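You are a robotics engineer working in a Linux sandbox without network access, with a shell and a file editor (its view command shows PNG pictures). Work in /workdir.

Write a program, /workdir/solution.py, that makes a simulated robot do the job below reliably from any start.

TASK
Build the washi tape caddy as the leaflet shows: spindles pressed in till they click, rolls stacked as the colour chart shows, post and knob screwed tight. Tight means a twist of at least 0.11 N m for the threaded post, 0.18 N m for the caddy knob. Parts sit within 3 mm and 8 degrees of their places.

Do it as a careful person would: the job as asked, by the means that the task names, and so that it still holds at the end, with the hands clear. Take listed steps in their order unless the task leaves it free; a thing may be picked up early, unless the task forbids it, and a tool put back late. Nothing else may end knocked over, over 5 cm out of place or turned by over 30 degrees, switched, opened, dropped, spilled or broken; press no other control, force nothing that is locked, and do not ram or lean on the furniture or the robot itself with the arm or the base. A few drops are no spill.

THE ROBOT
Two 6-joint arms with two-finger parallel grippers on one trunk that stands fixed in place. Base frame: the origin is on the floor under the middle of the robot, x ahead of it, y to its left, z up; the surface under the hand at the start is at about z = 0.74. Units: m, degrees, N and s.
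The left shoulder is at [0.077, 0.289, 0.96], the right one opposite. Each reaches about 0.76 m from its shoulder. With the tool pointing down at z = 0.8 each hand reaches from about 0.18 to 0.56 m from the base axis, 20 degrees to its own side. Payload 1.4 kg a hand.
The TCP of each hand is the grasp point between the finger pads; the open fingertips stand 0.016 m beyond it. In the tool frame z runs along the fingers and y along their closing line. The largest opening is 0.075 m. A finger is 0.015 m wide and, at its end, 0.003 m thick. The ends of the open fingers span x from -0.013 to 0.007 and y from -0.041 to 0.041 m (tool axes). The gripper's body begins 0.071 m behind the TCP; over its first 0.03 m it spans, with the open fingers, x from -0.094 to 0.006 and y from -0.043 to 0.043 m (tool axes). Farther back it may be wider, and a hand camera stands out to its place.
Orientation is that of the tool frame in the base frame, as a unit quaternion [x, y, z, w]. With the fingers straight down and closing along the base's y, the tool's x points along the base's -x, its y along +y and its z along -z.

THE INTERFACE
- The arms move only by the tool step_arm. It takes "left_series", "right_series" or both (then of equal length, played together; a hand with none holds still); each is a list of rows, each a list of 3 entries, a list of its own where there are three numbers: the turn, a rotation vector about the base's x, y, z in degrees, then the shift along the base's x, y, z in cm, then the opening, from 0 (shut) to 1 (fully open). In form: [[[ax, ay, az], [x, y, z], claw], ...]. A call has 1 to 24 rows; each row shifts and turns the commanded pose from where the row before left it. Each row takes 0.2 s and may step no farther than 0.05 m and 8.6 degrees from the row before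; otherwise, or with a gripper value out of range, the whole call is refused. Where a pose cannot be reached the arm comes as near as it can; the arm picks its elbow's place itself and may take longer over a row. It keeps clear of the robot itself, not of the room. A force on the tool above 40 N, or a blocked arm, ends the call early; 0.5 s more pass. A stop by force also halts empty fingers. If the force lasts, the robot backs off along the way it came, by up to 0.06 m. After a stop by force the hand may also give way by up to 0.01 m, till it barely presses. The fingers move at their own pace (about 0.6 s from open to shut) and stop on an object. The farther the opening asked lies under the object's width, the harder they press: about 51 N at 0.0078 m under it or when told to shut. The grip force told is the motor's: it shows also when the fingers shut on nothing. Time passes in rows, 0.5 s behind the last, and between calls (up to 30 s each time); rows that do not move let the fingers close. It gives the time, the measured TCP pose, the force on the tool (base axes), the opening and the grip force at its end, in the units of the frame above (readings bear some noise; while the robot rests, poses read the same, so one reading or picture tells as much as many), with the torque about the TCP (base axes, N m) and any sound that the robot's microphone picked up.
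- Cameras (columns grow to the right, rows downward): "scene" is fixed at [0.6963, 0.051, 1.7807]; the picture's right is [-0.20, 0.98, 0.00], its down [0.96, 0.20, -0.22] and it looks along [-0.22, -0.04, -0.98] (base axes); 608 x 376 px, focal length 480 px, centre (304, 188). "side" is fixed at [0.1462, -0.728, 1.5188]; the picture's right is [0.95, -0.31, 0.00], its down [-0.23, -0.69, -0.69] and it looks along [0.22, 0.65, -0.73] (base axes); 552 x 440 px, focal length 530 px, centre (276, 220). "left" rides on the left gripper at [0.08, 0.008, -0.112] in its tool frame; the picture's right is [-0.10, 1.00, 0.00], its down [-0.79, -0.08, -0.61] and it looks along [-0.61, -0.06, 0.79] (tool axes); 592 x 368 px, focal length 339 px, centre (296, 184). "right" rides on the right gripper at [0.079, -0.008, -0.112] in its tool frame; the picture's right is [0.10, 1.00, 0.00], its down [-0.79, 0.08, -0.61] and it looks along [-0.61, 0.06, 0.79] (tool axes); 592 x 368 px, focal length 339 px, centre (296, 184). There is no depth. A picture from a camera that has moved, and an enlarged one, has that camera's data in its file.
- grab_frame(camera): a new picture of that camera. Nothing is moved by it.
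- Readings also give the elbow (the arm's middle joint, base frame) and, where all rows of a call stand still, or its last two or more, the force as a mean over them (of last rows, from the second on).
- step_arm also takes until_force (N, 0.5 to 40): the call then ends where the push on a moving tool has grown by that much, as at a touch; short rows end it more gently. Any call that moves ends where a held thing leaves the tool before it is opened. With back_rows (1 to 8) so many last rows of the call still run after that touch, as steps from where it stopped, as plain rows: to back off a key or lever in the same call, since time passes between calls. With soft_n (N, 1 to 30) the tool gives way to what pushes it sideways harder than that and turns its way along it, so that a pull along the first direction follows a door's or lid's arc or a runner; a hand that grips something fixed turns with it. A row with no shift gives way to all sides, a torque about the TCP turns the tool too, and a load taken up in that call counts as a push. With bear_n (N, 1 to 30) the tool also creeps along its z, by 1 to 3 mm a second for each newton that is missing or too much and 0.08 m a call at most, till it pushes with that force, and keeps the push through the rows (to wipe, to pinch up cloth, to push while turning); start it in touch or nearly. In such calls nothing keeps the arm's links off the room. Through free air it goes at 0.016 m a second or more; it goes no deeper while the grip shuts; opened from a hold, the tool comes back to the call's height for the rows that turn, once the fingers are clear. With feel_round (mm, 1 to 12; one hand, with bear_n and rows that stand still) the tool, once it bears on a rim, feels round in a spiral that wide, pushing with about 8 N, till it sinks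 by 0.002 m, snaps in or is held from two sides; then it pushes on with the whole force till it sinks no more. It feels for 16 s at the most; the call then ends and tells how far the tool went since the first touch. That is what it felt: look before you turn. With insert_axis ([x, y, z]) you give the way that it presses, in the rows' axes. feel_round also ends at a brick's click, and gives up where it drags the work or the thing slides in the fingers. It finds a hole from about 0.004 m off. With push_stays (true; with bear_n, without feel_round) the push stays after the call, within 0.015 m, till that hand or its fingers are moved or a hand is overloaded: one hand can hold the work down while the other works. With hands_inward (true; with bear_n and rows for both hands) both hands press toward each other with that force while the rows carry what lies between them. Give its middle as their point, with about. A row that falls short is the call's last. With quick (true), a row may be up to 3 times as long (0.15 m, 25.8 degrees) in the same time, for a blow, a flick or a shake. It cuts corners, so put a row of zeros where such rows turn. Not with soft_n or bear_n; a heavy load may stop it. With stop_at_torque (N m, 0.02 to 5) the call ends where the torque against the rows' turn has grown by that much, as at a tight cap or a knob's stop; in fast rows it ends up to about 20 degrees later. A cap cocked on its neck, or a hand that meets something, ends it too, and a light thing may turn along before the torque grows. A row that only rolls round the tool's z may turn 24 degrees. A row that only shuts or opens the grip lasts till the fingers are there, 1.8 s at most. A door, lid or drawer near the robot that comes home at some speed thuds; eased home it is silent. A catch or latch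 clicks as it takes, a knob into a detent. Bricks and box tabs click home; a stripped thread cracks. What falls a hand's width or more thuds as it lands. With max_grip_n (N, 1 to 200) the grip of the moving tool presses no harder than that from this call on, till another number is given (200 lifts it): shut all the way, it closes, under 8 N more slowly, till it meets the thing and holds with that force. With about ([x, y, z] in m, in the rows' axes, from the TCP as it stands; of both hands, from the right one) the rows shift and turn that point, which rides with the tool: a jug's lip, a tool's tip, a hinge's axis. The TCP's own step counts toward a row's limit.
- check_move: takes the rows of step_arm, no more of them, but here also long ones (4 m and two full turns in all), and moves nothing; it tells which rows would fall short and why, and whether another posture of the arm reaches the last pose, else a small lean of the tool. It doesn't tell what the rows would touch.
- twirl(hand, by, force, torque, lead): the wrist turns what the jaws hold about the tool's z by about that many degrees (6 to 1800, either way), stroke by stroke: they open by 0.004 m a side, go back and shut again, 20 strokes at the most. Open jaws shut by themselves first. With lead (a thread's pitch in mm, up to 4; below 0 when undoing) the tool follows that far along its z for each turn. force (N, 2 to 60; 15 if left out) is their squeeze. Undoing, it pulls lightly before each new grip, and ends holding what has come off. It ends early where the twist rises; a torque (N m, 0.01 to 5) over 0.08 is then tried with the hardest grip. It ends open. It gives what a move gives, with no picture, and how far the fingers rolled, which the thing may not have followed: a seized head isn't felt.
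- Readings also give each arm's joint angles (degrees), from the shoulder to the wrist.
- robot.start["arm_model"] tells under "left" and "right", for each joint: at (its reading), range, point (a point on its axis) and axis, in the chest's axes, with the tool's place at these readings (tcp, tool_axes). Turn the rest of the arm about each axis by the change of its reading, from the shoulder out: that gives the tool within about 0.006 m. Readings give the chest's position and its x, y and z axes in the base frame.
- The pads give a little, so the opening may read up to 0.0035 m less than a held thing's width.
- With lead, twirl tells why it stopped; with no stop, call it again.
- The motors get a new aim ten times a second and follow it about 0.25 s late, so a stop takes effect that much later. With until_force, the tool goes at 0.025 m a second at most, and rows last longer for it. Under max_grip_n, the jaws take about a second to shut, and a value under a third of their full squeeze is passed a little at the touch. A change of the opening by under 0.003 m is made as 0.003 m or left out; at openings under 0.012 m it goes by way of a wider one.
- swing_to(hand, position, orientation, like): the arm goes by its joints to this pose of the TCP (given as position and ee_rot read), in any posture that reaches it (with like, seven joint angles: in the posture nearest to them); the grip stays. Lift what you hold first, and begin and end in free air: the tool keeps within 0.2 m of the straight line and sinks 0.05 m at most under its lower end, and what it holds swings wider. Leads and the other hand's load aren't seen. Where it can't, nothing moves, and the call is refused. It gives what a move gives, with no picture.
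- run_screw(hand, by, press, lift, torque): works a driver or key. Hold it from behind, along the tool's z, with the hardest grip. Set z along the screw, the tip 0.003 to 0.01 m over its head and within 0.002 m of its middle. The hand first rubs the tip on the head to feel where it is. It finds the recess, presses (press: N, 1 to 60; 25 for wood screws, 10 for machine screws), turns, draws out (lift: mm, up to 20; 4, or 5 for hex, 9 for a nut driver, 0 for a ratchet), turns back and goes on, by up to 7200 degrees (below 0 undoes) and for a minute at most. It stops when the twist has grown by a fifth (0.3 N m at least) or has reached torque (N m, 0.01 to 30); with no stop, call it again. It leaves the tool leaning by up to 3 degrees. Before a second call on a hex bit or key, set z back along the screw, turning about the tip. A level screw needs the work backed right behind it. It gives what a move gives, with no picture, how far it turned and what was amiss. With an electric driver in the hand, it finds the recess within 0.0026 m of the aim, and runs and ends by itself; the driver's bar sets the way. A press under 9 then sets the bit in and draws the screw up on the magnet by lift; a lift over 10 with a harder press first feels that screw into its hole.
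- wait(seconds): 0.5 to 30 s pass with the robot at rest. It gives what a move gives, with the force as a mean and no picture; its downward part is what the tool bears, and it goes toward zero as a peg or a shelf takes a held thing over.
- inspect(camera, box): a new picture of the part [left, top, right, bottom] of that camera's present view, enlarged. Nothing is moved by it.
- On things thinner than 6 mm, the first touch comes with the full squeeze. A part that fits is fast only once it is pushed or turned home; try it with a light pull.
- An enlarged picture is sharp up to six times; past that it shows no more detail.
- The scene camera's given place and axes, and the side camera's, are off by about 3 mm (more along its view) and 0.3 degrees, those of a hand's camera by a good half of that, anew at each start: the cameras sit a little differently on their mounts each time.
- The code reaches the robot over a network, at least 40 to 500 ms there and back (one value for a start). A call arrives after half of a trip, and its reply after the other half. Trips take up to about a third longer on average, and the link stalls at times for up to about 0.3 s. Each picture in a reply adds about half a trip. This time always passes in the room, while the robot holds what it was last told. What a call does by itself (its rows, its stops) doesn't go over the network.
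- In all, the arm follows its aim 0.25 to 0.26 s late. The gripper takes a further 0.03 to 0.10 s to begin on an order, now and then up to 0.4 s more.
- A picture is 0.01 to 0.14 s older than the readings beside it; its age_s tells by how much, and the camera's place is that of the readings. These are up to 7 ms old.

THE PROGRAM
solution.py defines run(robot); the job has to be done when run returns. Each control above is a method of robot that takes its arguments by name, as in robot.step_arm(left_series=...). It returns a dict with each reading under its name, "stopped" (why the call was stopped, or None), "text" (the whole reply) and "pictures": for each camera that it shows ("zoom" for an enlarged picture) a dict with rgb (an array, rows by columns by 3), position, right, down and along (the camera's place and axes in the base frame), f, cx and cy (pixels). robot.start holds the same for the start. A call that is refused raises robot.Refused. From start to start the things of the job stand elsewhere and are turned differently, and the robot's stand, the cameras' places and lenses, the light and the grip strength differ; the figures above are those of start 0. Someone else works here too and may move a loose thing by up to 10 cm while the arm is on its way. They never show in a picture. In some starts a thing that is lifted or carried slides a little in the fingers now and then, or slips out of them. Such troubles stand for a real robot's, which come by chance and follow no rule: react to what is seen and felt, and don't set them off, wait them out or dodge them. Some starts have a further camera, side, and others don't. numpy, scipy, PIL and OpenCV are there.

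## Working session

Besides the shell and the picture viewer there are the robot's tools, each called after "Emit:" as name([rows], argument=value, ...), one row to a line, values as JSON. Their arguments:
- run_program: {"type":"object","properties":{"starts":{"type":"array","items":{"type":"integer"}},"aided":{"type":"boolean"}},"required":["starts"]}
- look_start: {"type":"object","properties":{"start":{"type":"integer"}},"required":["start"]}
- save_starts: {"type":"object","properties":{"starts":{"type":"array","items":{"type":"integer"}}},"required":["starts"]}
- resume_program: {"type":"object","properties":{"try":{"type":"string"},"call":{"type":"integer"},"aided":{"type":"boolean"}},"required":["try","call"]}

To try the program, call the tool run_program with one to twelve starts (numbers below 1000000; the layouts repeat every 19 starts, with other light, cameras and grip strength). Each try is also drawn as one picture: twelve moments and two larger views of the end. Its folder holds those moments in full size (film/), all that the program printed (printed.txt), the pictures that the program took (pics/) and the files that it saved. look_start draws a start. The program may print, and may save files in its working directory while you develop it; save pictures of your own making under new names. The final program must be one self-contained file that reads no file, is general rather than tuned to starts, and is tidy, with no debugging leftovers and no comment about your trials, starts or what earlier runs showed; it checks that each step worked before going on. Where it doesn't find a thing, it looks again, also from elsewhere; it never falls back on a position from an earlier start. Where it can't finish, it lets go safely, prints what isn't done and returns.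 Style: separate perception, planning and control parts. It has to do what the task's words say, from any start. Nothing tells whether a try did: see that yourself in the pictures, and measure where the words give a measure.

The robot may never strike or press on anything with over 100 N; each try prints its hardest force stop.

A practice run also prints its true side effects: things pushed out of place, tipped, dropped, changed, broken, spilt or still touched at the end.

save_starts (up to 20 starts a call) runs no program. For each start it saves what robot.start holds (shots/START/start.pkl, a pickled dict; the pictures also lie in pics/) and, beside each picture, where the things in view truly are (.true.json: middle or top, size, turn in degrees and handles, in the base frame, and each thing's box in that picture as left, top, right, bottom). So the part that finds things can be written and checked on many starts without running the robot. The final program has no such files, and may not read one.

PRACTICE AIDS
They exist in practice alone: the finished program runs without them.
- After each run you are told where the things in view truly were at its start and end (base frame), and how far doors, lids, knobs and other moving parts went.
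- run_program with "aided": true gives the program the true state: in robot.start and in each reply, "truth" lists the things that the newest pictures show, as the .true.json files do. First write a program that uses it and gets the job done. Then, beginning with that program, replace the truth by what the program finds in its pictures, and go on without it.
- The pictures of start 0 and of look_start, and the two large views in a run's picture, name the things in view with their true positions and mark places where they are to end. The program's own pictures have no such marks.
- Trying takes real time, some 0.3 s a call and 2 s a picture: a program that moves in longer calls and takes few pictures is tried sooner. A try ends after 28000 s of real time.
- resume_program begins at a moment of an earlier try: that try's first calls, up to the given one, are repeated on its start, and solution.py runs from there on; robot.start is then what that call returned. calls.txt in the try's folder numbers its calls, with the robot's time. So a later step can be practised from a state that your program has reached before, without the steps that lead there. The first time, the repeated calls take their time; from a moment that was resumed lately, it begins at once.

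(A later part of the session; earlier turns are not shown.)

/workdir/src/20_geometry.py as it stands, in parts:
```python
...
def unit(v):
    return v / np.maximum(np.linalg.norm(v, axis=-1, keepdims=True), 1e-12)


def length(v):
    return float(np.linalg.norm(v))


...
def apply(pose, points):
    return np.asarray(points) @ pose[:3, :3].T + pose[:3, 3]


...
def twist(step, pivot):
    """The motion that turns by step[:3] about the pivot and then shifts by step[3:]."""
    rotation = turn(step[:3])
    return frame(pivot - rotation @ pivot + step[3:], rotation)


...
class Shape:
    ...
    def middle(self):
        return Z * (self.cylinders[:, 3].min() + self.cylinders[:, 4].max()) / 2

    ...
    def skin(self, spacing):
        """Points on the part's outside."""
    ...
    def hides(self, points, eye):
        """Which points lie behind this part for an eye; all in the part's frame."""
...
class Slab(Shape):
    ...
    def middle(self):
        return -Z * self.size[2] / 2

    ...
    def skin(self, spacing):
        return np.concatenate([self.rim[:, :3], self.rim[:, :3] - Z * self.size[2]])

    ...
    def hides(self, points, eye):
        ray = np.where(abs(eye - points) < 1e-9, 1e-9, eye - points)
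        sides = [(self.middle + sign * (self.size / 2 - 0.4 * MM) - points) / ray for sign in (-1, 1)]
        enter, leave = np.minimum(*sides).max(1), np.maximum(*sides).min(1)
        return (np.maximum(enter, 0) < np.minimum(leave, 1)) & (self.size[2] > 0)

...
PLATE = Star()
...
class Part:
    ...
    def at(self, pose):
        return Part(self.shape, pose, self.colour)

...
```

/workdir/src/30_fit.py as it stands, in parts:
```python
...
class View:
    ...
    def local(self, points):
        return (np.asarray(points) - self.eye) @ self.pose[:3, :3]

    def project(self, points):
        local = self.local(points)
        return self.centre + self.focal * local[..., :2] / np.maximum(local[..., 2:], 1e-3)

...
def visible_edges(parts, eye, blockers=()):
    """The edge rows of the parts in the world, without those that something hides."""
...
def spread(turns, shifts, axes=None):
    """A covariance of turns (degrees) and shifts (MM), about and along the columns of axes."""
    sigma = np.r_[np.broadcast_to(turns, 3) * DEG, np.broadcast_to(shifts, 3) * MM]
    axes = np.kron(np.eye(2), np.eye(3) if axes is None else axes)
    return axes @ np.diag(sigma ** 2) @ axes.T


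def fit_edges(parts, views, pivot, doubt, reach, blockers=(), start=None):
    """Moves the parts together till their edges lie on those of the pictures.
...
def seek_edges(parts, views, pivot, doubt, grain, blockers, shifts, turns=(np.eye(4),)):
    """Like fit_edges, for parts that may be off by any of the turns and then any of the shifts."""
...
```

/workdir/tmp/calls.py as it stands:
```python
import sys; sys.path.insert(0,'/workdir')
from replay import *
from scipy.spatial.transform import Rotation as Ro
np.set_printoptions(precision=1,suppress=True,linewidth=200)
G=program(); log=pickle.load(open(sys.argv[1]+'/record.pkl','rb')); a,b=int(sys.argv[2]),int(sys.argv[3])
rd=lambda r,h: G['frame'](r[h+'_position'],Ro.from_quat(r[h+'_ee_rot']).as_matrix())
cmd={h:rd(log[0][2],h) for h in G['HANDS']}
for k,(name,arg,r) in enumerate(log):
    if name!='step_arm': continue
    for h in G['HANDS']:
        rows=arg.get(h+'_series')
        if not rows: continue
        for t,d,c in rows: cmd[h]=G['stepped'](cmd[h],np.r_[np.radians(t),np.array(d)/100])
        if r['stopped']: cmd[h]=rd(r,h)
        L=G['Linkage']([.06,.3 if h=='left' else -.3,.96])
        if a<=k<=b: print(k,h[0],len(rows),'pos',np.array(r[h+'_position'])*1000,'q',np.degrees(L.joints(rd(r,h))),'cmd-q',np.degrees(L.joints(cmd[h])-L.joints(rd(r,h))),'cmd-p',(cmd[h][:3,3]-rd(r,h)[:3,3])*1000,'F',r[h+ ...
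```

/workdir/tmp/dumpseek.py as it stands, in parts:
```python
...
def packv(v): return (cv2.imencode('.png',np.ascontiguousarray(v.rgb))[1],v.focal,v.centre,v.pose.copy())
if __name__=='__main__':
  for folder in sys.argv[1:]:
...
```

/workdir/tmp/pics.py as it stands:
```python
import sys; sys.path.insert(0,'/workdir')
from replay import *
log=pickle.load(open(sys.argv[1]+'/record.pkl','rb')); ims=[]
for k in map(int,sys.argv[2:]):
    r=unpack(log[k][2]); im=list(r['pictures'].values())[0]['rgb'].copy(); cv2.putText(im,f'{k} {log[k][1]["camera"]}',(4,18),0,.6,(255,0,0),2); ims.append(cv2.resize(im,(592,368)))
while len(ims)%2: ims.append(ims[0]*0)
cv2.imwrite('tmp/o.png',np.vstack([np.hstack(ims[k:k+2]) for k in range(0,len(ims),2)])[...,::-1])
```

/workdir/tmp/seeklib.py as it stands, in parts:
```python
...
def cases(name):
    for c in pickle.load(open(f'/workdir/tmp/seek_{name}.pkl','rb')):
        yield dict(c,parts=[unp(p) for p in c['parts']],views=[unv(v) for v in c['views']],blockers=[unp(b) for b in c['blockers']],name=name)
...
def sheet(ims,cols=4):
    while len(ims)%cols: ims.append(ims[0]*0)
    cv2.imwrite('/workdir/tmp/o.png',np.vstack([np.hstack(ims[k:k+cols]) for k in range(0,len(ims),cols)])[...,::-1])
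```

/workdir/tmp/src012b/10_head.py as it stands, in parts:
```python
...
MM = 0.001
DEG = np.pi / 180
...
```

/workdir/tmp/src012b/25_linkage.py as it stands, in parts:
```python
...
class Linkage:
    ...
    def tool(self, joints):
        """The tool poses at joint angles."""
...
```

```bash
cd /workdir && grep "follow" runs/013_start0/notes.txt | sed 's/ sd=\[[^]]*\]//' | head -24 | cut -c1-120; echo; grep -v "follow\|anchor" runs/013_start5/notes.txt | sed 's/ sd=\[[^]]*\]//' | tail -62 | cut -c1-200
```

```text
[54]   follow sup=0.81/227 d=[ 0.01  0.    0.01  0.03 -0.03 -0.02]
[57]   follow sup=0.77/228 d=[-0.01 -0.   -0.03  0.6  -2.51  0.03]
[60]   follow sup=0.58/218 d=[-0.   -0.01 -0.3  -0.15 -1.17  0.01]
[63]   follow sup=0.73/214 d=[-0.01 -0.    0.24 -0.12  0.83  0.04]
[67]   follow sup=0.87/217 d=[-0.   -0.    0.23  1.31  2.87  0.  ]
[71]   follow sup=0.87/214 d=[-0.    0.    1.57  0.69  2.89 -0.  ]
[75]   follow sup=0.89/211 d=[ 0.    0.   -1.04  0.53  1.7  -0.01]
[79]   follow sup=0.83/211 d=[-0.01 -0.    0.37  0.95  0.04  0.04]
[83]   follow sup=0.84/211 d=[-0.01 -0.    0.04  0.37  3.93  0.03]
[87]   follow sup=0.84/212 d=[-0.01 -0.   -1.7   1.35  5.7   0.03]
[91]   follow sup=0.85/211 d=[-0.01 -0.   -3.34 -1.06  8.31  0.02]
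[97]   follow sup=0.92/236 d=[-0.    0.   -0.15 -0.75  1.16 -0.01]
[109]   follow sup=0.84/208 d=[-0.01 -0.01  0.06  0.53 -0.05  0.03]
[113]   follow sup=0.84/209 d=[-0.01 -0.01  0.1   3.54  0.63  0.03]
[117]   follow sup=0.86/208 d=[-0.   -0.   -0.17  2.27  0.84  0.02]
[121]   follow sup=0.86/209 d=[-0.   -0.   -3.73  2.55  5.16  0.02]
[125]   follow sup=0.85/210 d=[-0.   -0.    0.63  3.47  4.38  0.01]

[487]   held sup=0.66/206 d=[-0.72  0.49 -0.   -0.05 -0.12 -0.57]
[487] peck 0 before [  0.88  -0.63  -0.16   1.46   1.6  -24.67] after [-0.94  0.64  0.16 -0.27 -0.53 -4.78] aside [0. 0.] [0.7, 0.2, 0.1]
[488] slid [-0.07  0.17 -0.18  0.15 -0.1   0.9 ] [-0.2, 1.7, 1.5]
[492]   seated sup=0.66/254 d=[ -0.27  -0.23  -0.     0.39  -0.   -17.55] [ 0.42 -0.04  0.45]
[492] CKPT 15 cpu 157.7
[492] STEP green roll 948.8
[494] pick green roll left 1.584 sup=0.92/149 d=[ 0.12 -0.11 -0.    0.08  1.07 -0.57]
[496] shut 0.0398 12.2 [ 0.06  0.28 -0.09 -0.95 -0.11 -0.36]
[498] place 0.6875 lean 7.021e-15
[501]   held sup=0.63/212 d=[ 0.11  0.05 -0.    0.27  0.72  1.2 ]
[504]   held sup=0.69/205 d=[ 0.26 -0.55  0.01  0.25  0.11  0.06]
[504] peck 0 before [  0.19  -0.17  -0.09   2.     0.18 -26.35] after [ 0.08 -0.26 -0.    0.54  0.02 -5.94] aside [0. 0.] [-1.6, -0.2, 1.0]
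[505] slid [ 0.08 -0.26 -0.    0.21  0.28  0.83] [0.7, -0.6, 3.1]
[509]   seated sup=0.72/280 d=[-0.36 -0.17 -0.   -0.18  0.29 -9.94] [-0.16  0.25  0.56]
[509] CKPT 16 cpu 163.2
[509] STEP plate 973.9
[512] pick plate right 1.36 sup=0.86/123 d=[-0.17 -0.23 -0.06  0.09 -0.4  -0.42]
[515] shut 0.0315 29.5 [-0.28 -0.15 -0.1   0.29 -0.44  0.41]
[517] place 0.7693 lean 35
[520]   held sup=0.64/505 d=[ 0.02  0.32 -0.2  -1.59 -0.04  0.99]
[520] align [ -0.69  -0.8   -0.33   5.44  -1.38 -16.94]
[523]   held sup=0.61/496 d=[ 0.02 -0.03 -0.11 -0.03 -0.02 -0.06]
[526]   held sup=0.57/495 d=[ 0.06  0.02  0.04 -0.67 -0.03  0.4 ]
[526] peck 0 before [-0.05 -0.25  0.07  0.56 -0.17 -0.62] after [-0.1  -0.07 -0.38 -0.09 -0.35 -5.69] aside [0. 0.] [0.9, 1.7, 0.6]
[529]   held sup=0.56/487 d=[-0.31  0.06  0.05  0.22  0.03  0.  ]
[529] peck 0 before [0.1  0.07 0.38 0.09 0.35 1.19] after [ 0.01 -0.21 -0.17  0.32 -0.65 -5.85] aside [0. 0.] [0.1, 1.4, -0.1]
[530] slid [-0.02 -0.2  -0.06  0.55 -0.16  0.44] [-0.4, 0.9, 0.7]
[534]   seated sup=0.51/486 d=[ 0.23  0.14 -0.06  0.47 -0.31 -7.5 ] [ 0.46 -0.3   0.5 ]
[534] CKPT 17 cpu 171.4
[534] STEP knob 1010
[537] pick knob left 0.1976 sup=0.88/88 d=[0.06 0.06 0.   0.09 1.76 0.22]
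[539] shut 0.0302 49.4 [-0.02  0.12 -0.02  0.52  1.24  0.12]
[541] place 0.1804 lean 7.018e-15
[544]   held sup=0.66/134 d=[ 0.18 -0.01 -0.    0.64  0.98  1.28]
[544] align [ -0.02  -0.05  -0.45   1.45  -1.12 -17.99]
[547]   held sup=0.75/132 d=[ 0.18 -0.33 -0.   -0.01 -0.   -0.2 ]
[550]   held sup=0.72/133 d=[-0.52  0.3  -0.01 -0.08 -0.14 -0.25]
[550] peck 0 before [-0.2   0.28 -0.06 -0.17 -0.08 -0.3 ] after [-0.15 -0.21 -0.03  0.28  0.23 -1.01] aside [0. 0.] [3.1, -3.8, 9.4]
[553]   held sup=0.71/131 d=[-0.09 -0.06 -0.    0.05 -0.02 -0.02]
[553] peck 1 before [ 0.15  0.21  0.03 -0.28 -0.23  4.51] after [ 0.1  -0.37 -0.04  0.7   0.16 -0.93] aside [-0.  0.] [4.0, -3.1, 10.1]
[556]   held sup=0.70/132 d=[-0.34  0.02 -0.   -0.03  0.02  0.06]
[556] peck 2 before [-0.1   0.37  0.04 -0.7  -0.16  4.43] after [-0.23 -0.57 -0.06  0.63  0.2  -0.92] aside [ 0. -0.] [3.0, -2.2, 9.6]
[559]   held sup=0.71/130 d=[ 0.   -0.09  0.    0.1   0.01  0.01]
[559] peck 3 before [ 0.23  0.57  0.06 -0.63 -0.2   4.42] after [ 0.21 -0.65 -0.18  0.8   0.24 -0.87] aside [0. 0.] [2.3, -3.4, 11.4]
[562]   held sup=0.69/131 d=[-0.22  0.2   0.   -0.01 -0.01 -0.03]
[562] peck 4 before [-0.21  0.65  0.18 -0.8  -0.24  4.37] after [ 0.03 -0.52 -0.18  0.12 -0.02 -0.96] aside [-1.31 -0.18] [3.4, -3.5, 9.7]
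[565]   held sup=0.77/131 d=[-0.16 -0.01 -0.   -0.1  -0.09 -0.18]
[565] peck 5 before [-0.03  0.52  0.18 -0.12  0.02  4.46] after [ 0.23 -0.62 -0.18  0.53 -0.12 -0.97] aside [ 1.08 -0.76] [0.7, -0.3, 8.3]
[568]   held sup=0.71/132 d=[-0.11 -0.06 -0.    0.01  0.06  0.12]
[568] peck 6 before [-0.23  0.62  0.18 -0.53  0.12  4.47] after [ 0.05 -0.85 -0.21  0.45 -0.11 -0.87] aside [-0.  0.] [0.0, -0.6, 7.6]
[571]   held sup=0.77/130 d=[ 1.33 -1.03 -0.02  0.04 -0.02  0.05]
[571] peck 7 before [-0.05  0.85  0.21 -0.45  0.11  4.37] after [ 1.52 -1.58 -0.12  0.35  0.61 -0.73] aside [-0.68 -1.13] [0.4, -1.3, 10.0]
[574]   held sup=0.75/134 d=[-0.28  0.64  0.01 -0.07 -0.04 -0.13]
[574] peck 8 before [-1.52  1.58  0.12 -0.35 -0.61  4.23] after [ 0.08 -0.14 -0.45 -0.6  -2.06  0.85] aside [1.27 0.36] [0.9, -2.7, 12.2]
[577]   held sup=0.74/132 d=[ 0.36 -0.24  0.    0.07  0.04  0.2 ]
[577] peck 9 before [-0.08  0.14  0.45  0.6   2.06  2.65] after [ 0.78 -0.61 -0.19  0.39  0.5  -0.99] aside [-0.  0.] [2.8, -2.4, 10.8]
[580]   held sup=0.69/131 d=[ 0.27 -0.13  0.   -0.17 -0.   -0.  ]
[580] peck 10 before [-0.78  0.61  0.19 -0.39 -0.5   4.49] after [ 0.72 -0.63 -0.38  0.55  0.07 -0.88] aside [ 0.45 -1.24] [3.5, -2.8, 10.3]
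[583]   held sup=0.67/133 d=[-0.13  0.17  0.   -0.03  0.06  0.07]
[583] peck 11 before [-0.72  0.63  0.38 -0.55 -0.07  4.38] after [ 0.13 -0.19 -0.26  0.48  0.71 -1.1 ] aside [0.52 1.22] [0.7, -1.9, 11.0]
[583] MISHAP the knob does not go on
[583] STEP knob 1081
```

```bash
cd /workdir && python tmp/calls.py runs/013_start4 68 90 | cut -c1-260; ls runs/013_start4 runs/013_start4/film; cat runs/013_start4/printed.txt | head -30 | cut -c1-400; python tmp/pics.py runs/013_start4 77 81 85 89
```

```text
68 r 14 pos [490.8  36.9 830.8] q [ 32.8   63.47  42.94  62.08  31.27 -75.23] cmd-q [ 0.14  0.98 -1.93  1.2  -0.04 -0.03] cmd-p [ 0.19  1.58 -0.03] F [-6.5, -4.3, 0.1] w 0.0317  []
70 r 5 pos [489.4  37.8 829.1] q [ 33.04  64.17  41.84  62.95  30.99 -75.12] cmd-q [-0.03  1.   -0.34  1.29 -1.99  0.05] cmd-p [-1.72 -8.31 -9.7 ] F [-1.0, -0.7, 8.7] w 0.0187  []
71 r 20 pos [484.8  49.5 827.8] q [ 43.57  64.78  40.47  63.94 -27.95  80.06] cmd-q [ 0.24  1.3  -0.84  1.96  2.09  0.16] cmd-p [-11.06   1.11 -10.2 ] F [-4.6, -5.4, 7.7] w 0.0187  []
72 r 24 pos [490.1  38.1 829.4] q [ 32.99  64.12  41.92  62.75  31.13 -75.3 ] cmd-q [ 0.02  0.34 -0.95  0.51  0.1   0.12] cmd-p [0.61 0.96 1.38] F [-10.6, -5.5, 0.2] w 0.0317  []
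74 r 5 pos [488.9  40.  829.9] q [ 33.32  64.55  40.9   63.41  30.77 -74.73] cmd-q [-0.02  1.04 -0.2   1.07 -1.79 -0.01] cmd-p [ -1.85  -7.66 -10.51] F [6.7, 3.1, 10.6] w 0.0187  []
75 r 20 pos [483.8  52.9 827.8] q [ 43.94  66.18  37.7   65.72 -28.13  80.53] cmd-q [ 0.13  0.8   0.16  1.19  2.25 -0.  ] cmd-p [-10.65   0.58 -10.25] F [-6.3, -6.8, 8.8] w 0.0187  []
76 r 24 pos [489.5  41.3 829.7] q [ 33.33  64.06  42.03  62.2   31.01 -74.73] cmd-q [-0.03  0.82 -1.85  1.28  0.19 -0.11] cmd-p [0.57 0.63 1.12] F [-8.7, -5.1, -0.8] w 0.0317  []
78 r 5 pos [489.5  41.5 829. ] q [ 33.42  65.13  39.97  63.66  30.77 -74.54] cmd-q [-0.02  0.44  0.76  0.75 -1.8  -0.08] cmd-p [-2.92 -8.41 -9.6 ] F [-6.6, -2.8, 5.7] w 0.0187  []
79 r 20 pos [487.6  53.9 832.2] q [ 43.88  66.    37.28  65.39 -28.59  80.48] cmd-q [0.28 1.13 0.3  1.71 2.7  0.14] cmd-p [-14.9    0.34 -14.66] F [-2.8, -5.5, 13.5] w 0.0187  []
80 r 24 pos [490.9  42.4 831.3] q [ 33.34  64.61  40.62  62.88  31.03 -74.51] cmd-q [ 0.06  0.26 -0.42  0.53  0.15 -0.23] cmd-p [-1.3   0.29 -0.46] F [-10.3, -3.9, -1.4] w 0.0317  []
82 r 5 pos [491.   41.1 829.9] q [ 33.26  64.97  40.16  63.32  30.9  -74.44] cmd-q [ 0.14  1.1  -0.38  1.55 -1.93 -0.19] cmd-p [ -3.58  -7.45 -10.53] F [6.9, 4.9, 9.0] w 0.0187  []
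83 r 20 pos [492.4  59.  839.1] q [ 44.02  66.62  34.8   65.82 -28.95  80.67] cmd-q [ 0.12  1.06  1.71  1.78  3.06 -0.07] cmd-p [-18.86  -4.2  -21.59] F [-1.3, -1.9, 19.5] w 0.0187  []
84 r 24 pos [491.2  42.3 829.7] q [ 33.26  64.16  41.93  61.8   31.22 -74.87] cmd-q [ 0.14  1.2  -2.68  2.08 -0.03  0.13] cmd-p [-0.77  0.95  1.13] F [-10.2, -6.1, -0.2] w 0.0317  []
86 r 5 pos [493.3  42.4 826.1] q [ 33.33  67.28  36.38  65.25  30.61 -74.66] cmd-q [ 0.17  1.18 -1.27  1.85 -1.65  0.15] cmd-p [-2.71 -5.45 -6.86] F [6.7, 4.4, 7.9] w 0.0187  []
87 r 20 pos [496.6  65.1 839.6] q [ 44.14  70.21  27.68  68.88 -28.83  80.94] cmd-q [ 0.02  0.43  3.01  1.61  2.94 -0.31] cmd-p [-19.85  -6.99 -22.22] F [-2.6, -2.2, 20.0] w 0.0187  []
88 r 24 pos [505.2  54.2 858.2] q [ 32.94  64.26  36.49  62.57  33.11 -74.59] cmd-q [ 0.56  3.48 -1.91  3.53 -1.94 -0.03] cmd-p [-11.67  -7.69 -27.38] F [-4.7, -8.6, 26.9] w 0.0317  []
90 r 5 pos [506.5  52.9 846.8] q [ 33.02  66.04  35.24  62.82  32.18 -74.28] cmd-q [ 0.48  2.42 -0.14  4.28 -3.22 -0.22] cmd-p [-15.91 -15.95 -27.56] F [-3.6, -7.1, 27.2] w 0.013  []
runs/013_start4:
calls.txt
ck_0.pkl
film
film.png
notes.txt
pics
printed.txt
record.pkl
solution.py

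runs/013_start4/film:
00_0s.png
01_39s.png
02_63s.png
03_94s.png
04_115s.png
05_136s.png
06_165s.png
07_201s.png
08_241s.png
09_305s.png
10_359s.png
11_418s.png
left 18 t 417.9 ['[90] MISHAP the fingers did not close on the post']
calls 193 cpu 45
```

View /workdir/tmp/o.png

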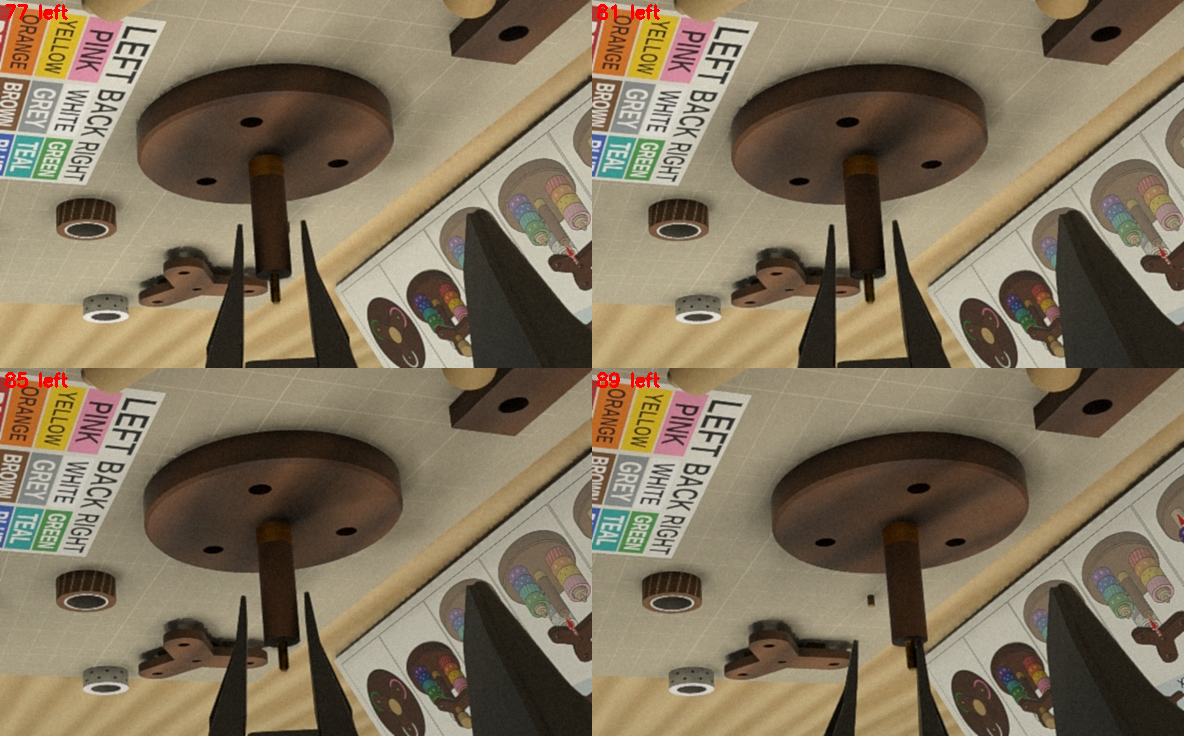

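```bash
cd /workdir/tmp && cat > h1.py <<'EOF'
from seeklib import *
import time
rng=np.random.default_rng(0); out=[]
for name in sys.argv[1:]:
  for c in cases(name):
    if c['who']!='see_held': continue
    part=c['parts'][0]; tool=c['tool']; axes=tool[:3,:3]; pads=c['pivot']; V=c['views']; B=c['blockers']
    def both(p):
        near=fit_edges([p],V,pads,spread((1,1.5,1),(2,1,2),axes),3*MM,B)
        wide=seek_edges([p],V,pads,c['doubt'],MM,B,c['shifts'],c['turns'])
        return near,wide
    def dist(a,b): return np.linalg.norm(apply(a,part.shape.skin(12*MM))-apply(b,part.shape.skin(12*MM)),axis=1).max()/MM if part.shape is PLATE else max(length(apply(a,Z*h)-apply(b,Z*h)) for h in (0,2*part.shape.middle[2]))/MM
    near,wide=both(part); true=near.motion@part.pose
    s=f"{name[-1]} {c['n']} {part.name:14s} v{len(V)} near {near.support:.2f}/{near.seen} {near.merit:.1f} d{dist(true,part.pose):.1f} wide {wide.support:.2f}/{wide.seen} {wide.merit:.1f} d{dist(wide.motion@part.pose,true):.1f}"
    down=-Z+axes[:,1]*axes[2,1]; k=rng.integers(3)
    slip=twist(np.r_[axes[:,1]*rng.uniform(6,14)*DEG*rng.choice([-1,1])*(k>0),-unit(down)*rng.uniform(4,13)*MM*(k!=1)],pads)
    p=part.at(slip@true); n2,w2=both(p)
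    s+=f" | slip{k} {dist(p.pose,true):.1f} near {n2.support:.2f}/{n2.seen} {n2.merit:.1f} e{dist(n2.motion@p.pose,true):.1f} wide {w2.support:.2f}/{w2.seen} {w2.merit:.1f} e{dist(w2.motion@p.pose,true):.1f}"
    print(s,flush=True)
EOF
(python h1.py 013_start5 > h1a.txt &  python h1.py 013_start0 013_start3 013_start4 013_start7 > h1b.txt; wait); cat h1a.txt h1b.txt
```

```text
5 54 post           v2 near 0.48/244 5.1 d2.0 wide 0.47/247 5.1 d0.6 | slip2 8.4 near 0.21/246 1.0 e6.3 wide 0.55/242 6.2 e1.4
5 57 post           v2 near 0.48/244 5.1 d0.6 wide 0.46/245 4.9 d0.3 | slip0 12.2 near 0.34/216 2.8 e11.0 wide 0.47/243 5.0 e0.2
5 60 post           v2 near 0.50/242 5.5 d1.1 wide 0.50/242 5.4 d0.1 | slip1 9.7 near 0.21/256 0.9 e8.4 wide 0.51/242 5.6 e0.1
5 123 spindle        v2 near 0.78/171 8.2 d0.5 wide 0.78/170 8.2 d0.1 | slip1 9.7 near 0.22/184 1.0 e10.0 wide 0.78/170 8.2 e0.1
5 126 spindle        v2 near 0.75/180 8.0 d0.5 wide 0.75/180 8.1 d0.0 | slip1 4.9 near 0.39/180 3.3 e4.1 wide 0.76/180 8.2 e0.1
5 129 spindle        v2 near 0.73/166 7.5 d0.3 wide 0.72/166 7.4 d0.1 | slip2 14.3 near 0.17/168 0.2 e12.0 wide 0.73/167 7.5 e0.1
5 132 spindle        v2 near 0.76/142 7.2 d0.1 wide 0.76/143 7.3 d0.1 | slip0 4.3 near 0.76/141 7.2 e0.1 wide 0.77/143 7.4 e0.1
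5 151 spindle        v2 near 0.64/269 8.0 d3.1 wide 0.65/274 8.3 d0.6 | slip0 9.8 near 0.36/260 3.4 e8.6 wide 0.68/263 8.7 e0.8
5 154 spindle        v2 near 0.60/268 7.4 d2.8 wide 0.65/247 7.9 d0.2 | slip0 13.0 near 0.32/240 2.6 e10.9 wide 0.67/247 8.2 e0.3
5 157 spindle        v2 near 0.66/202 7.3 d0.3 wide 0.66/202 7.3 d0.0 | slip2 13.8 near 0.20/266 0.8 e12.9 wide 0.68/202 7.5 e0.1
5 185 spindle        v2 near 0.49/268 5.6 d2.7 wide 0.51/271 5.9 d1.2 | slip2 9.4 near 0.28/283 2.3 e5.4 wide 0.50/270 5.8 e1.7
5 188 spindle        v2 near 0.51/270 5.9 d0.9 wide 0.52/270 6.0 d1.4 | slip1 8.0 near 0.46/289 5.2 e3.2 wide 0.52/271 6.2 e1.0
5 191 spindle        v2 near 0.53/240 5.9 d0.7 wide 0.51/234 5.6 d0.9 | slip1 10.1 near 0.32/239 2.6 e6.4 wide 0.50/225 5.3 e0.8
5 194 spindle        v2 near 0.51/271 5.9 d0.7 wide 0.51/270 5.9 d0.1 | slip1 8.1 near 0.34/275 3.1 e4.9 wide 0.51/272 5.9 e0.4
5 197 spindle        v2 near 0.53/250 6.0 d0.2 wide 0.52/255 5.9 d1.6 | slip2 10.8 near 0.20/284 0.9 e11.1 wide 0.53/247 6.0 e0.2
5 200 spindle        v2 near 0.50/253 5.5 d1.1 wide 0.51/248 5.6 d1.1 | slip0 9.6 near 0.27/256 1.8 e9.4 wide 0.51/255 5.7 e1.4
5 203 spindle        v2 near 0.52/227 5.6 d0.2 wide 0.53/229 5.7 d1.0 | slip0 11.1 near 0.29/250 2.2 e9.4 wide 0.53/229 5.7 e0.2
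5 220 black roll     v2 near 0.59/154 5.5 d1.2 wide 0.58/152 5.3 d0.1 | slip0 4.5 near 0.25/133 1.2 e5.4 wide 0.61/152 5.7 e0.1
5 223 black roll     v2 near 0.79/149 7.9 d0.3 wide 0.82/149 8.1 d0.1 | slip2 8.5 near 0.19/132 0.4 e9.0 wide 0.80/147 7.8 e0.1
5 237 brown roll     v2 near 0.52/189 5.1 d1.0 wide 0.53/189 5.3 d0.1 | slip2 4.9 near 0.22/178 1.0 e2.5 wide 0.52/187 5.0 e0.2
5 240 brown roll     v2 near 0.66/185 6.9 d0.5 wide 0.67/185 7.1 d0.2 | slip1 1.6 near 0.60/186 6.2 e0.2 wide 0.67/185 7.1 e0.2
5 256 grey roll      v2 near 0.83/206 9.7 d0.2 wide 0.83/206 9.7 d0.0 | slip1 1.6 near 0.81/204 9.4 e0.1 wide 0.83/206 9.8 e0.0
5 259 grey roll      v2 near 0.79/180 8.6 d0.2 wide 0.80/181 8.7 d0.0 | slip2 8.2 near 0.20/151 0.6 e8.4 wide 0.81/182 8.8 e0.1
5 289 white roll     v2 near 0.81/212 9.7 d0.5 wide 0.81/211 9.6 d0.1 | slip1 2.4 near 0.43/213 4.1 e1.1 wide 0.81/212 9.6 e0.0
5 292 white roll     v2 near 0.79/206 9.2 d0.2 wide 0.79/208 9.2 d0.1 | slip1 3.0 near 0.25/210 1.5 e1.5 wide 0.79/206 9.2 e0.0
5 306 red roll       v2 near 0.74/244 9.3 d1.0 wide 0.74/242 9.1 d0.2 | slip0 13.0 near 0.23/242 1.3 e13.1 wide 0.75/245 9.3 e0.1
5 309 red roll       v2 near 0.77/243 9.6 d0.1 wide 0.75/245 9.4 d0.2 | slip1 2.1 near 0.60/249 7.0 e0.7 wide 0.71/247 8.9 e0.2
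5 334 orange roll    v2 near 0.81/216 9.7 d1.3 wide 0.81/210 9.6 d0.5 | slip1 1.7 near 0.47/210 4.6 e2.1 wide 0.80/216 9.6 e0.3
5 337 orange roll    v2 near 0.79/214 9.4 d0.3 wide 0.77/216 9.1 d0.4 | slip0 10.4 near 0.20/218 0.7 e9.6 wide 0.78/212 9.2 e0.1
5 352 yellow roll    v2 near 0.56/213 5.9 d1.9 wide 0.51/213 5.2 d0.2 | slip2 10.5 near 0.20/192 0.7 e9.8 wide 0.52/211 5.4 e0.4
5 355 yellow roll    v2 near 0.70/209 7.9 d0.1 wide 0.70/210 7.9 d0.0 | slip2 4.7 near 0.32/201 2.3 e3.9 wide 0.69/210 7.9 e0.0
5 369 pink roll      v2 near 0.71/219 8.3 d1.5 wide 0.73/220 8.6 d0.1 | slip0 12.6 near 0.15/208 -0.0 e12.8 wide 0.72/222 8.5 e0.1
5 372 pink roll      v2 near 0.72/217 8.4 d0.3 wide 0.71/218 8.3 d0.0 | slip1 2.7 near 0.37/218 3.2 e1.6 wide 0.71/217 8.2 e0.2
5 387 purple roll    v2 near 0.91/113 8.1 d0.5 wide 0.30/167 2.0 d5.7 | slip1 2.1 near 0.78/140 7.5 e1.6 wide 0.30/163 1.9 e5.5
5 418 purple roll    v2 near 0.54/220 5.8 d2.1 wide 0.68/216 7.8 d1.6 | slip2 6.9 near 0.28/196 1.8 e5.5 wide 0.68/217 7.8 e1.6
5 421 purple roll    v2 near 0.61/211 6.7 d0.2 wide 0.71/212 8.2 d0.3 | slip1 1.9 near 0.48/213 4.8 e1.1 wide 0.72/213 8.3 e0.5
5 437 blue roll      v2 near 0.90/106 7.7 d2.1 wide 0.32/235 2.5 d18.6 | slip2 10.6 near 0.33/91 1.7 e10.3 wide 0.81/137 7.8 e1.3
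5 467 blue roll      v2 near 0.64/213 7.2 d1.7 wide 0.64/213 7.2 d0.1 | slip1 2.3 near 0.45/216 4.4 e1.3 wide 0.63/213 7.0 e0.1
5 470 blue roll      v2 near 0.65/211 7.3 d0.4 wide 0.67/211 7.6 d0.2 | slip0 12.4 near 0.20/182 0.7 e12.0 wide 0.70/213 8.1 e0.3
5 484 teal roll      v2 near 0.62/209 6.8 d1.9 wide 0.62/209 6.7 d0.1 | slip0 4.6 near 0.37/198 3.1 e2.9 wide 0.63/209 6.9 e0.1
5 487 teal roll      v2 near 0.64/202 7.0 d0.2 wide 0.66/206 7.4 d0.5 | slip1 1.8 near 0.51/207 5.1 e1.2 wide 0.66/202 7.2 e0.1
5 501 green roll     v2 near 0.64/211 7.0 d1.4 wide 0.63/212 7.0 d0.1 | slip0 6.2 near 0.19/189 0.6 e6.6 wide 0.62/213 6.9 e0.3
5 504 green roll     v2 near 0.68/205 7.5 d0.3 wide 0.69/205 7.7 d0.2 | slip0 5.1 near 0.36/193 3.0 e4.5 wide 0.71/204 7.9 e0.1
5 520 plate          v2 near 0.63/503 10.8 d2.4 wide 0.64/505 10.9 d0.2 | slip2 14.4 near 0.27/494 2.8 e11.0 wide 0.63/503 10.8 e0.1
5 523 plate          v2 near 0.57/498 9.3 d0.7 wide 0.61/496 10.2 d0.6 | slip2 19.7 near 0.11/489 -1.0 e19.8 wide 0.57/498 9.3 e0.1
5 526 plate          v2 near 0.56/497 9.2 d0.9 wide 0.57/495 9.2 d0.2 | slip1 15.8 near 0.15/413 -0.1 e16.9 wide 0.58/497 9.5 e0.3
5 529 plate          v2 near 0.57/487 9.2 d0.4 wide 0.56/487 9.0 d0.1 | slip2 20.2 near 0.12/484 -0.7 e21.8 wide 0.55/486 8.8 e0.1
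5 544 knob           v2 near 0.64/134 5.7 d1.9 wide 0.66/134 5.9 d0.2 | slip0 5.3 near 0.19/121 0.5 e3.7 wide 0.65/134 5.8 e1.8
5 547 knob           v2 near 0.75/132 6.9 d0.3 wide 0.75/132 6.9 d0.1 | slip2 6.7 near 0.30/114 1.6 e6.8 wide 0.75/132 6.9 e0.0
5 550 knob           v2 near 0.71/132 6.4 d0.3 wide 0.72/133 6.5 d0.3 | slip1 3.1 near 0.60/135 5.2 e1.7 wide 0.71/133 6.4 e0.2
5 553 knob           v2 near 0.70/132 6.4 d0.1 wide 0.71/131 6.4 d0.1 | slip0 4.7 near 0.28/122 1.4 e3.2 wide 0.71/131 6.4 e0.1
5 556 knob           v2 near 0.70/132 6.3 d0.1 wide 0.70/132 6.3 d0.1 | slip0 10.3 near 0.34/114 2.0 e11.1 wide 0.72/132 6.6 e0.1
5 559 knob           v2 near 0.71/131 6.4 d0.2 wide 0.71/130 6.4 d0.1 | slip1 2.4 near 0.68/131 6.1 e0.6 wide 0.69/130 6.2 e0.1
5 562 knob           v2 near 0.71/131 6.4 d0.1 wide 0.69/131 6.2 d0.1 | slip1 3.0 near 0.62/125 5.3 e2.3 wide 0.70/131 6.3 e0.1
5 565 knob           v2 near 0.76/132 7.0 d0.2 wide 0.77/131 7.0 d0.1 | slip0 11.0 near 0.32/114 1.8 e11.2 wide 0.77/131 7.2 e0.3
5 568 knob           v2 near 0.73/132 6.6 d0.2 wide 0.71/132 6.5 d0.1 | slip0 11.8 near 0.36/114 2.3 e11.2 wide 0.75/132 6.9 e0.2
5 571 knob           v2 near 0.78/133 7.2 d0.4 wide 0.77/130 7.1 d0.2 | slip1 3.4 near 0.68/132 6.0 e1.8 wide 0.78/132 7.2 e0.1
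5 574 knob           v2 near 0.76/133 7.0 d0.4 wide 0.75/134 6.9 d0.2 | slip1 2.9 near 0.73/136 6.7 e1.2 wide 0.75/135 7.0 e0.1
5 577 knob           v2 near 0.75/132 6.9 d0.3 wide 0.74/132 6.7 d0.1 | slip0 10.0 near 0.30/116 1.7 e11.1 wide 0.76/132 7.0 e0.2
5 580 knob           v2 near 0.70/131 6.3 d0.3 wide 0.69/131 6.2 d0.1 | slip1 4.5 near 0.47/142 3.8 e3.1 wide 0.68/132 6.1 e0.1
5 583 knob           v2 near 0.67/133 6.0 d0.1 wide 0.67/133 6.1 d0.1 | slip1 2.7 near 0.63/134 5.6 e0.2 wide 0.67/133 6.0 e0.1
0 55 post           v2 near 0.64/247 7.7 d2.7 wide 0.67/247 8.2 d0.2 | slip2 8.5 near 0.25/251 1.5 e6.0 wide 0.66/247 8.1 e0.3
0 58 post           v2 near 0.55/246 6.2 d0.3 wide 0.54/246 6.0 d0.4 | slip0 12.2 near 0.44/218 4.3 e10.8 wide 0.57/246 6.6 e0.2
0 61 post           v2 near 0.57/244 6.5 d0.7 wide 0.58/245 6.7 d0.7 | slip1 9.8 near 0.27/265 1.9 e8.5 wide 0.57/243 6.5 e0.4
3 59 post           v2 near 0.53/250 6.0 d1.8 wide 0.54/249 6.2 d0.2 | slip1 10.5 near 0.20/268 0.8 e9.8 wide 0.54/249 6.2 e0.3
3 62 post           v2 near 0.47/248 5.1 d0.3 wide 0.50/248 5.5 d0.4 | slip1 5.3 near 0.43/248 4.4 e0.6 wide 0.49/248 5.3 e0.3
3 65 post           v2 near 0.47/248 5.0 d0.4 wide 0.47/247 5.0 d0.4 | slip2 14.7 near 0.20/221 0.7 e13.4 wide 0.50/248 5.4 e0.2
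3 68 post           v2 near 0.47/249 5.0 d1.1 wide 0.46/250 4.9 d0.3 | slip0 4.3 near 0.27/241 1.8 e3.1 wide 0.45/250 4.7 e0.5
3 139 spindle        v2 near 0.85/160 8.9 d2.7 wide 0.86/167 9.1 d0.2 | slip0 9.8 near 0.44/144 3.5 e9.9 wide 0.85/171 9.2 e0.2
3 142 spindle        v2 near 0.78/197 8.9 d1.1 wide 0.79/197 8.9 d1.0 | slip0 13.0 near 0.35/165 2.6 e12.0 wide 0.79/197 9.0 e1.0
3 145 spindle        v2 near 0.80/193 9.0 d0.7 wide 0.80/193 9.0 d0.0 | slip2 15.0 near 0.17/233 0.3 e13.3 wide 0.79/193 8.9 e0.6
3 148 spindle        v2 near 0.78/188 8.6 d0.4 wide 0.79/188 8.8 d0.8 | slip2 10.3 near 0.24/211 1.4 e9.1 wide 0.79/188 8.8 e0.8
3 181 spindle        v2 near 0.50/191 4.8 d0.4 wide 0.52/235 5.7 d18.5 | slip1 7.8 near 0.28/146 1.5 e5.1 wide 0.30/151 1.9 e16.7
3 184 spindle        v2 near 0.34/221 2.9 d0.8 wide 0.46/207 4.4 d18.1 | slip1 10.4 near 0.23/218 1.2 e9.3 wide 0.48/206 4.8 e18.0
3 187 spindle        v2 near 0.54/191 5.4 d0.2 wide 0.54/192 5.4 d0.3 | slip1 8.0 near 0.21/196 0.9 e6.3 wide 0.45/200 4.2 e12.0
3 190 spindle        v2 near 0.41/191 3.6 d0.5 wide 0.35/151 2.5 d18.0 | slip2 10.3 near 0.41/227 3.9 e7.7 wide 0.45/229 4.5 e19.3
3 228 spindle        v2 near 0.54/193 5.4 d2.0 wide 0.52/241 5.7 d25.5 | slip0 9.6 near 0.30/186 2.0 e9.2 wide 0.49/191 4.6 e0.4
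3 231 spindle        v2 near 0.36/220 3.2 d1.1 wide 0.30/248 2.3 d14.8 | slip0 11.1 near 0.28/229 2.0 e13.4 wide 0.48/208 4.8 e24.9
4 61 post           v2 near 0.52/252 5.8 d0.5 wide 0.54/251 6.2 d0.1 | slip0 4.5 near 0.35/242 3.0 e4.0 wide 0.53/252 6.0 e0.1
4 64 post           v2 near 0.46/253 5.0 d0.3 wide 0.49/250 5.4 d0.4 | slip2 10.4 near 0.32/226 2.6 e9.1 wide 0.50/250 5.6 e0.3
4 67 post           v2 near 0.45/252 4.7 d0.7 wide 0.46/251 4.9 d0.2 | slip2 8.2 near 0.20/244 0.7 e6.5 wide 0.47/249 5.0 e0.8
7 56 post           v2 near 0.48/248 5.3 d1.9 wide 0.54/248 6.2 d4.0 | slip1 6.3 near 0.37/249 3.4 e5.8 wide 0.51/248 5.6 e3.8
7 59 post           v2 near 0.55/234 6.2 d1.7 wide 0.59/247 6.9 d1.5 | slip1 6.9 near 0.54/244 6.1 e2.3 wide 0.56/244 6.4 e2.1
7 62 post           v2 near 0.56/238 6.4 d2.5 wide 0.57/234 6.4 d1.8 | slip2 13.7 near 0.28/222 1.9 e14.0 wide 0.54/236 6.0 e0.1
7 65 post           v2 near 0.55/240 6.2 d1.8 wide 0.54/241 6.1 d0.1 | slip1 9.1 near 0.37/248 3.5 e7.4 wide 0.55/241 6.1 e0.3
```

```bash
cd /workdir/tmp && cat > h2.py <<'EOF'
from seeklib import *
def masked(view,place,blockers,label):
    im=view.rgb.copy(); depth=view.local(place)[2]
    spots=np.stack(np.meshgrid(np.arange(0,view.size[0],2),np.arange(0,view.size[1],2)),-1)
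    pts=apply(view.pose,depth*np.dstack([(spots-view.centre)/view.focal,np.ones(spots.shape[:2])])).reshape(-1,3)
    hid=np.zeros(len(pts),bool)
    for b in blockers:
        if isinstance(b,Gripper) or isinstance(b.shape,Cluster): hid|=b.hides(pts,view.eye)
    m=cv2.resize(hid.reshape(spots.shape[:2]).astype(np.uint8),tuple(view.size),interpolation=cv2.INTER_NEAREST)
    im=np.clip(255*(im/255.)**.6,0,255).astype(np.uint8)
    cs,_=cv2.findContours(m,cv2.RETR_LIST,cv2.CHAIN_APPROX_SIMPLE); cv2.drawContours(im,cs,-1,(255,0,0),1)
    cv2.putText(im,label,(4,16),0,.5,(255,0,0),2); return im
if __name__=='__main__':
  ims=[]
  for a in sys.argv[1:]:
    s,*ns=a.split(',')
    for c in cases(s):
        if str(c['n']) in ns:
            v=c['views'][-1]; im=masked(v,c['parts'][0].middle,c['blockers'],f"{s} {c['n']}")
            rows=visible_edges(c['parts'],v.eye,c['blockers'])
            for p in v.project(rows[:,:3]): cv2.circle(im,(int(p[0]),int(p[1])),1,(0,255,255),-1)
            ims.append(cv2.resize(im,(592,368)))
  sheet(ims,2)
EOF
python h2.py 013_start3,181,184,139 013_start5,387,437,151
```

```text
(no output)
```

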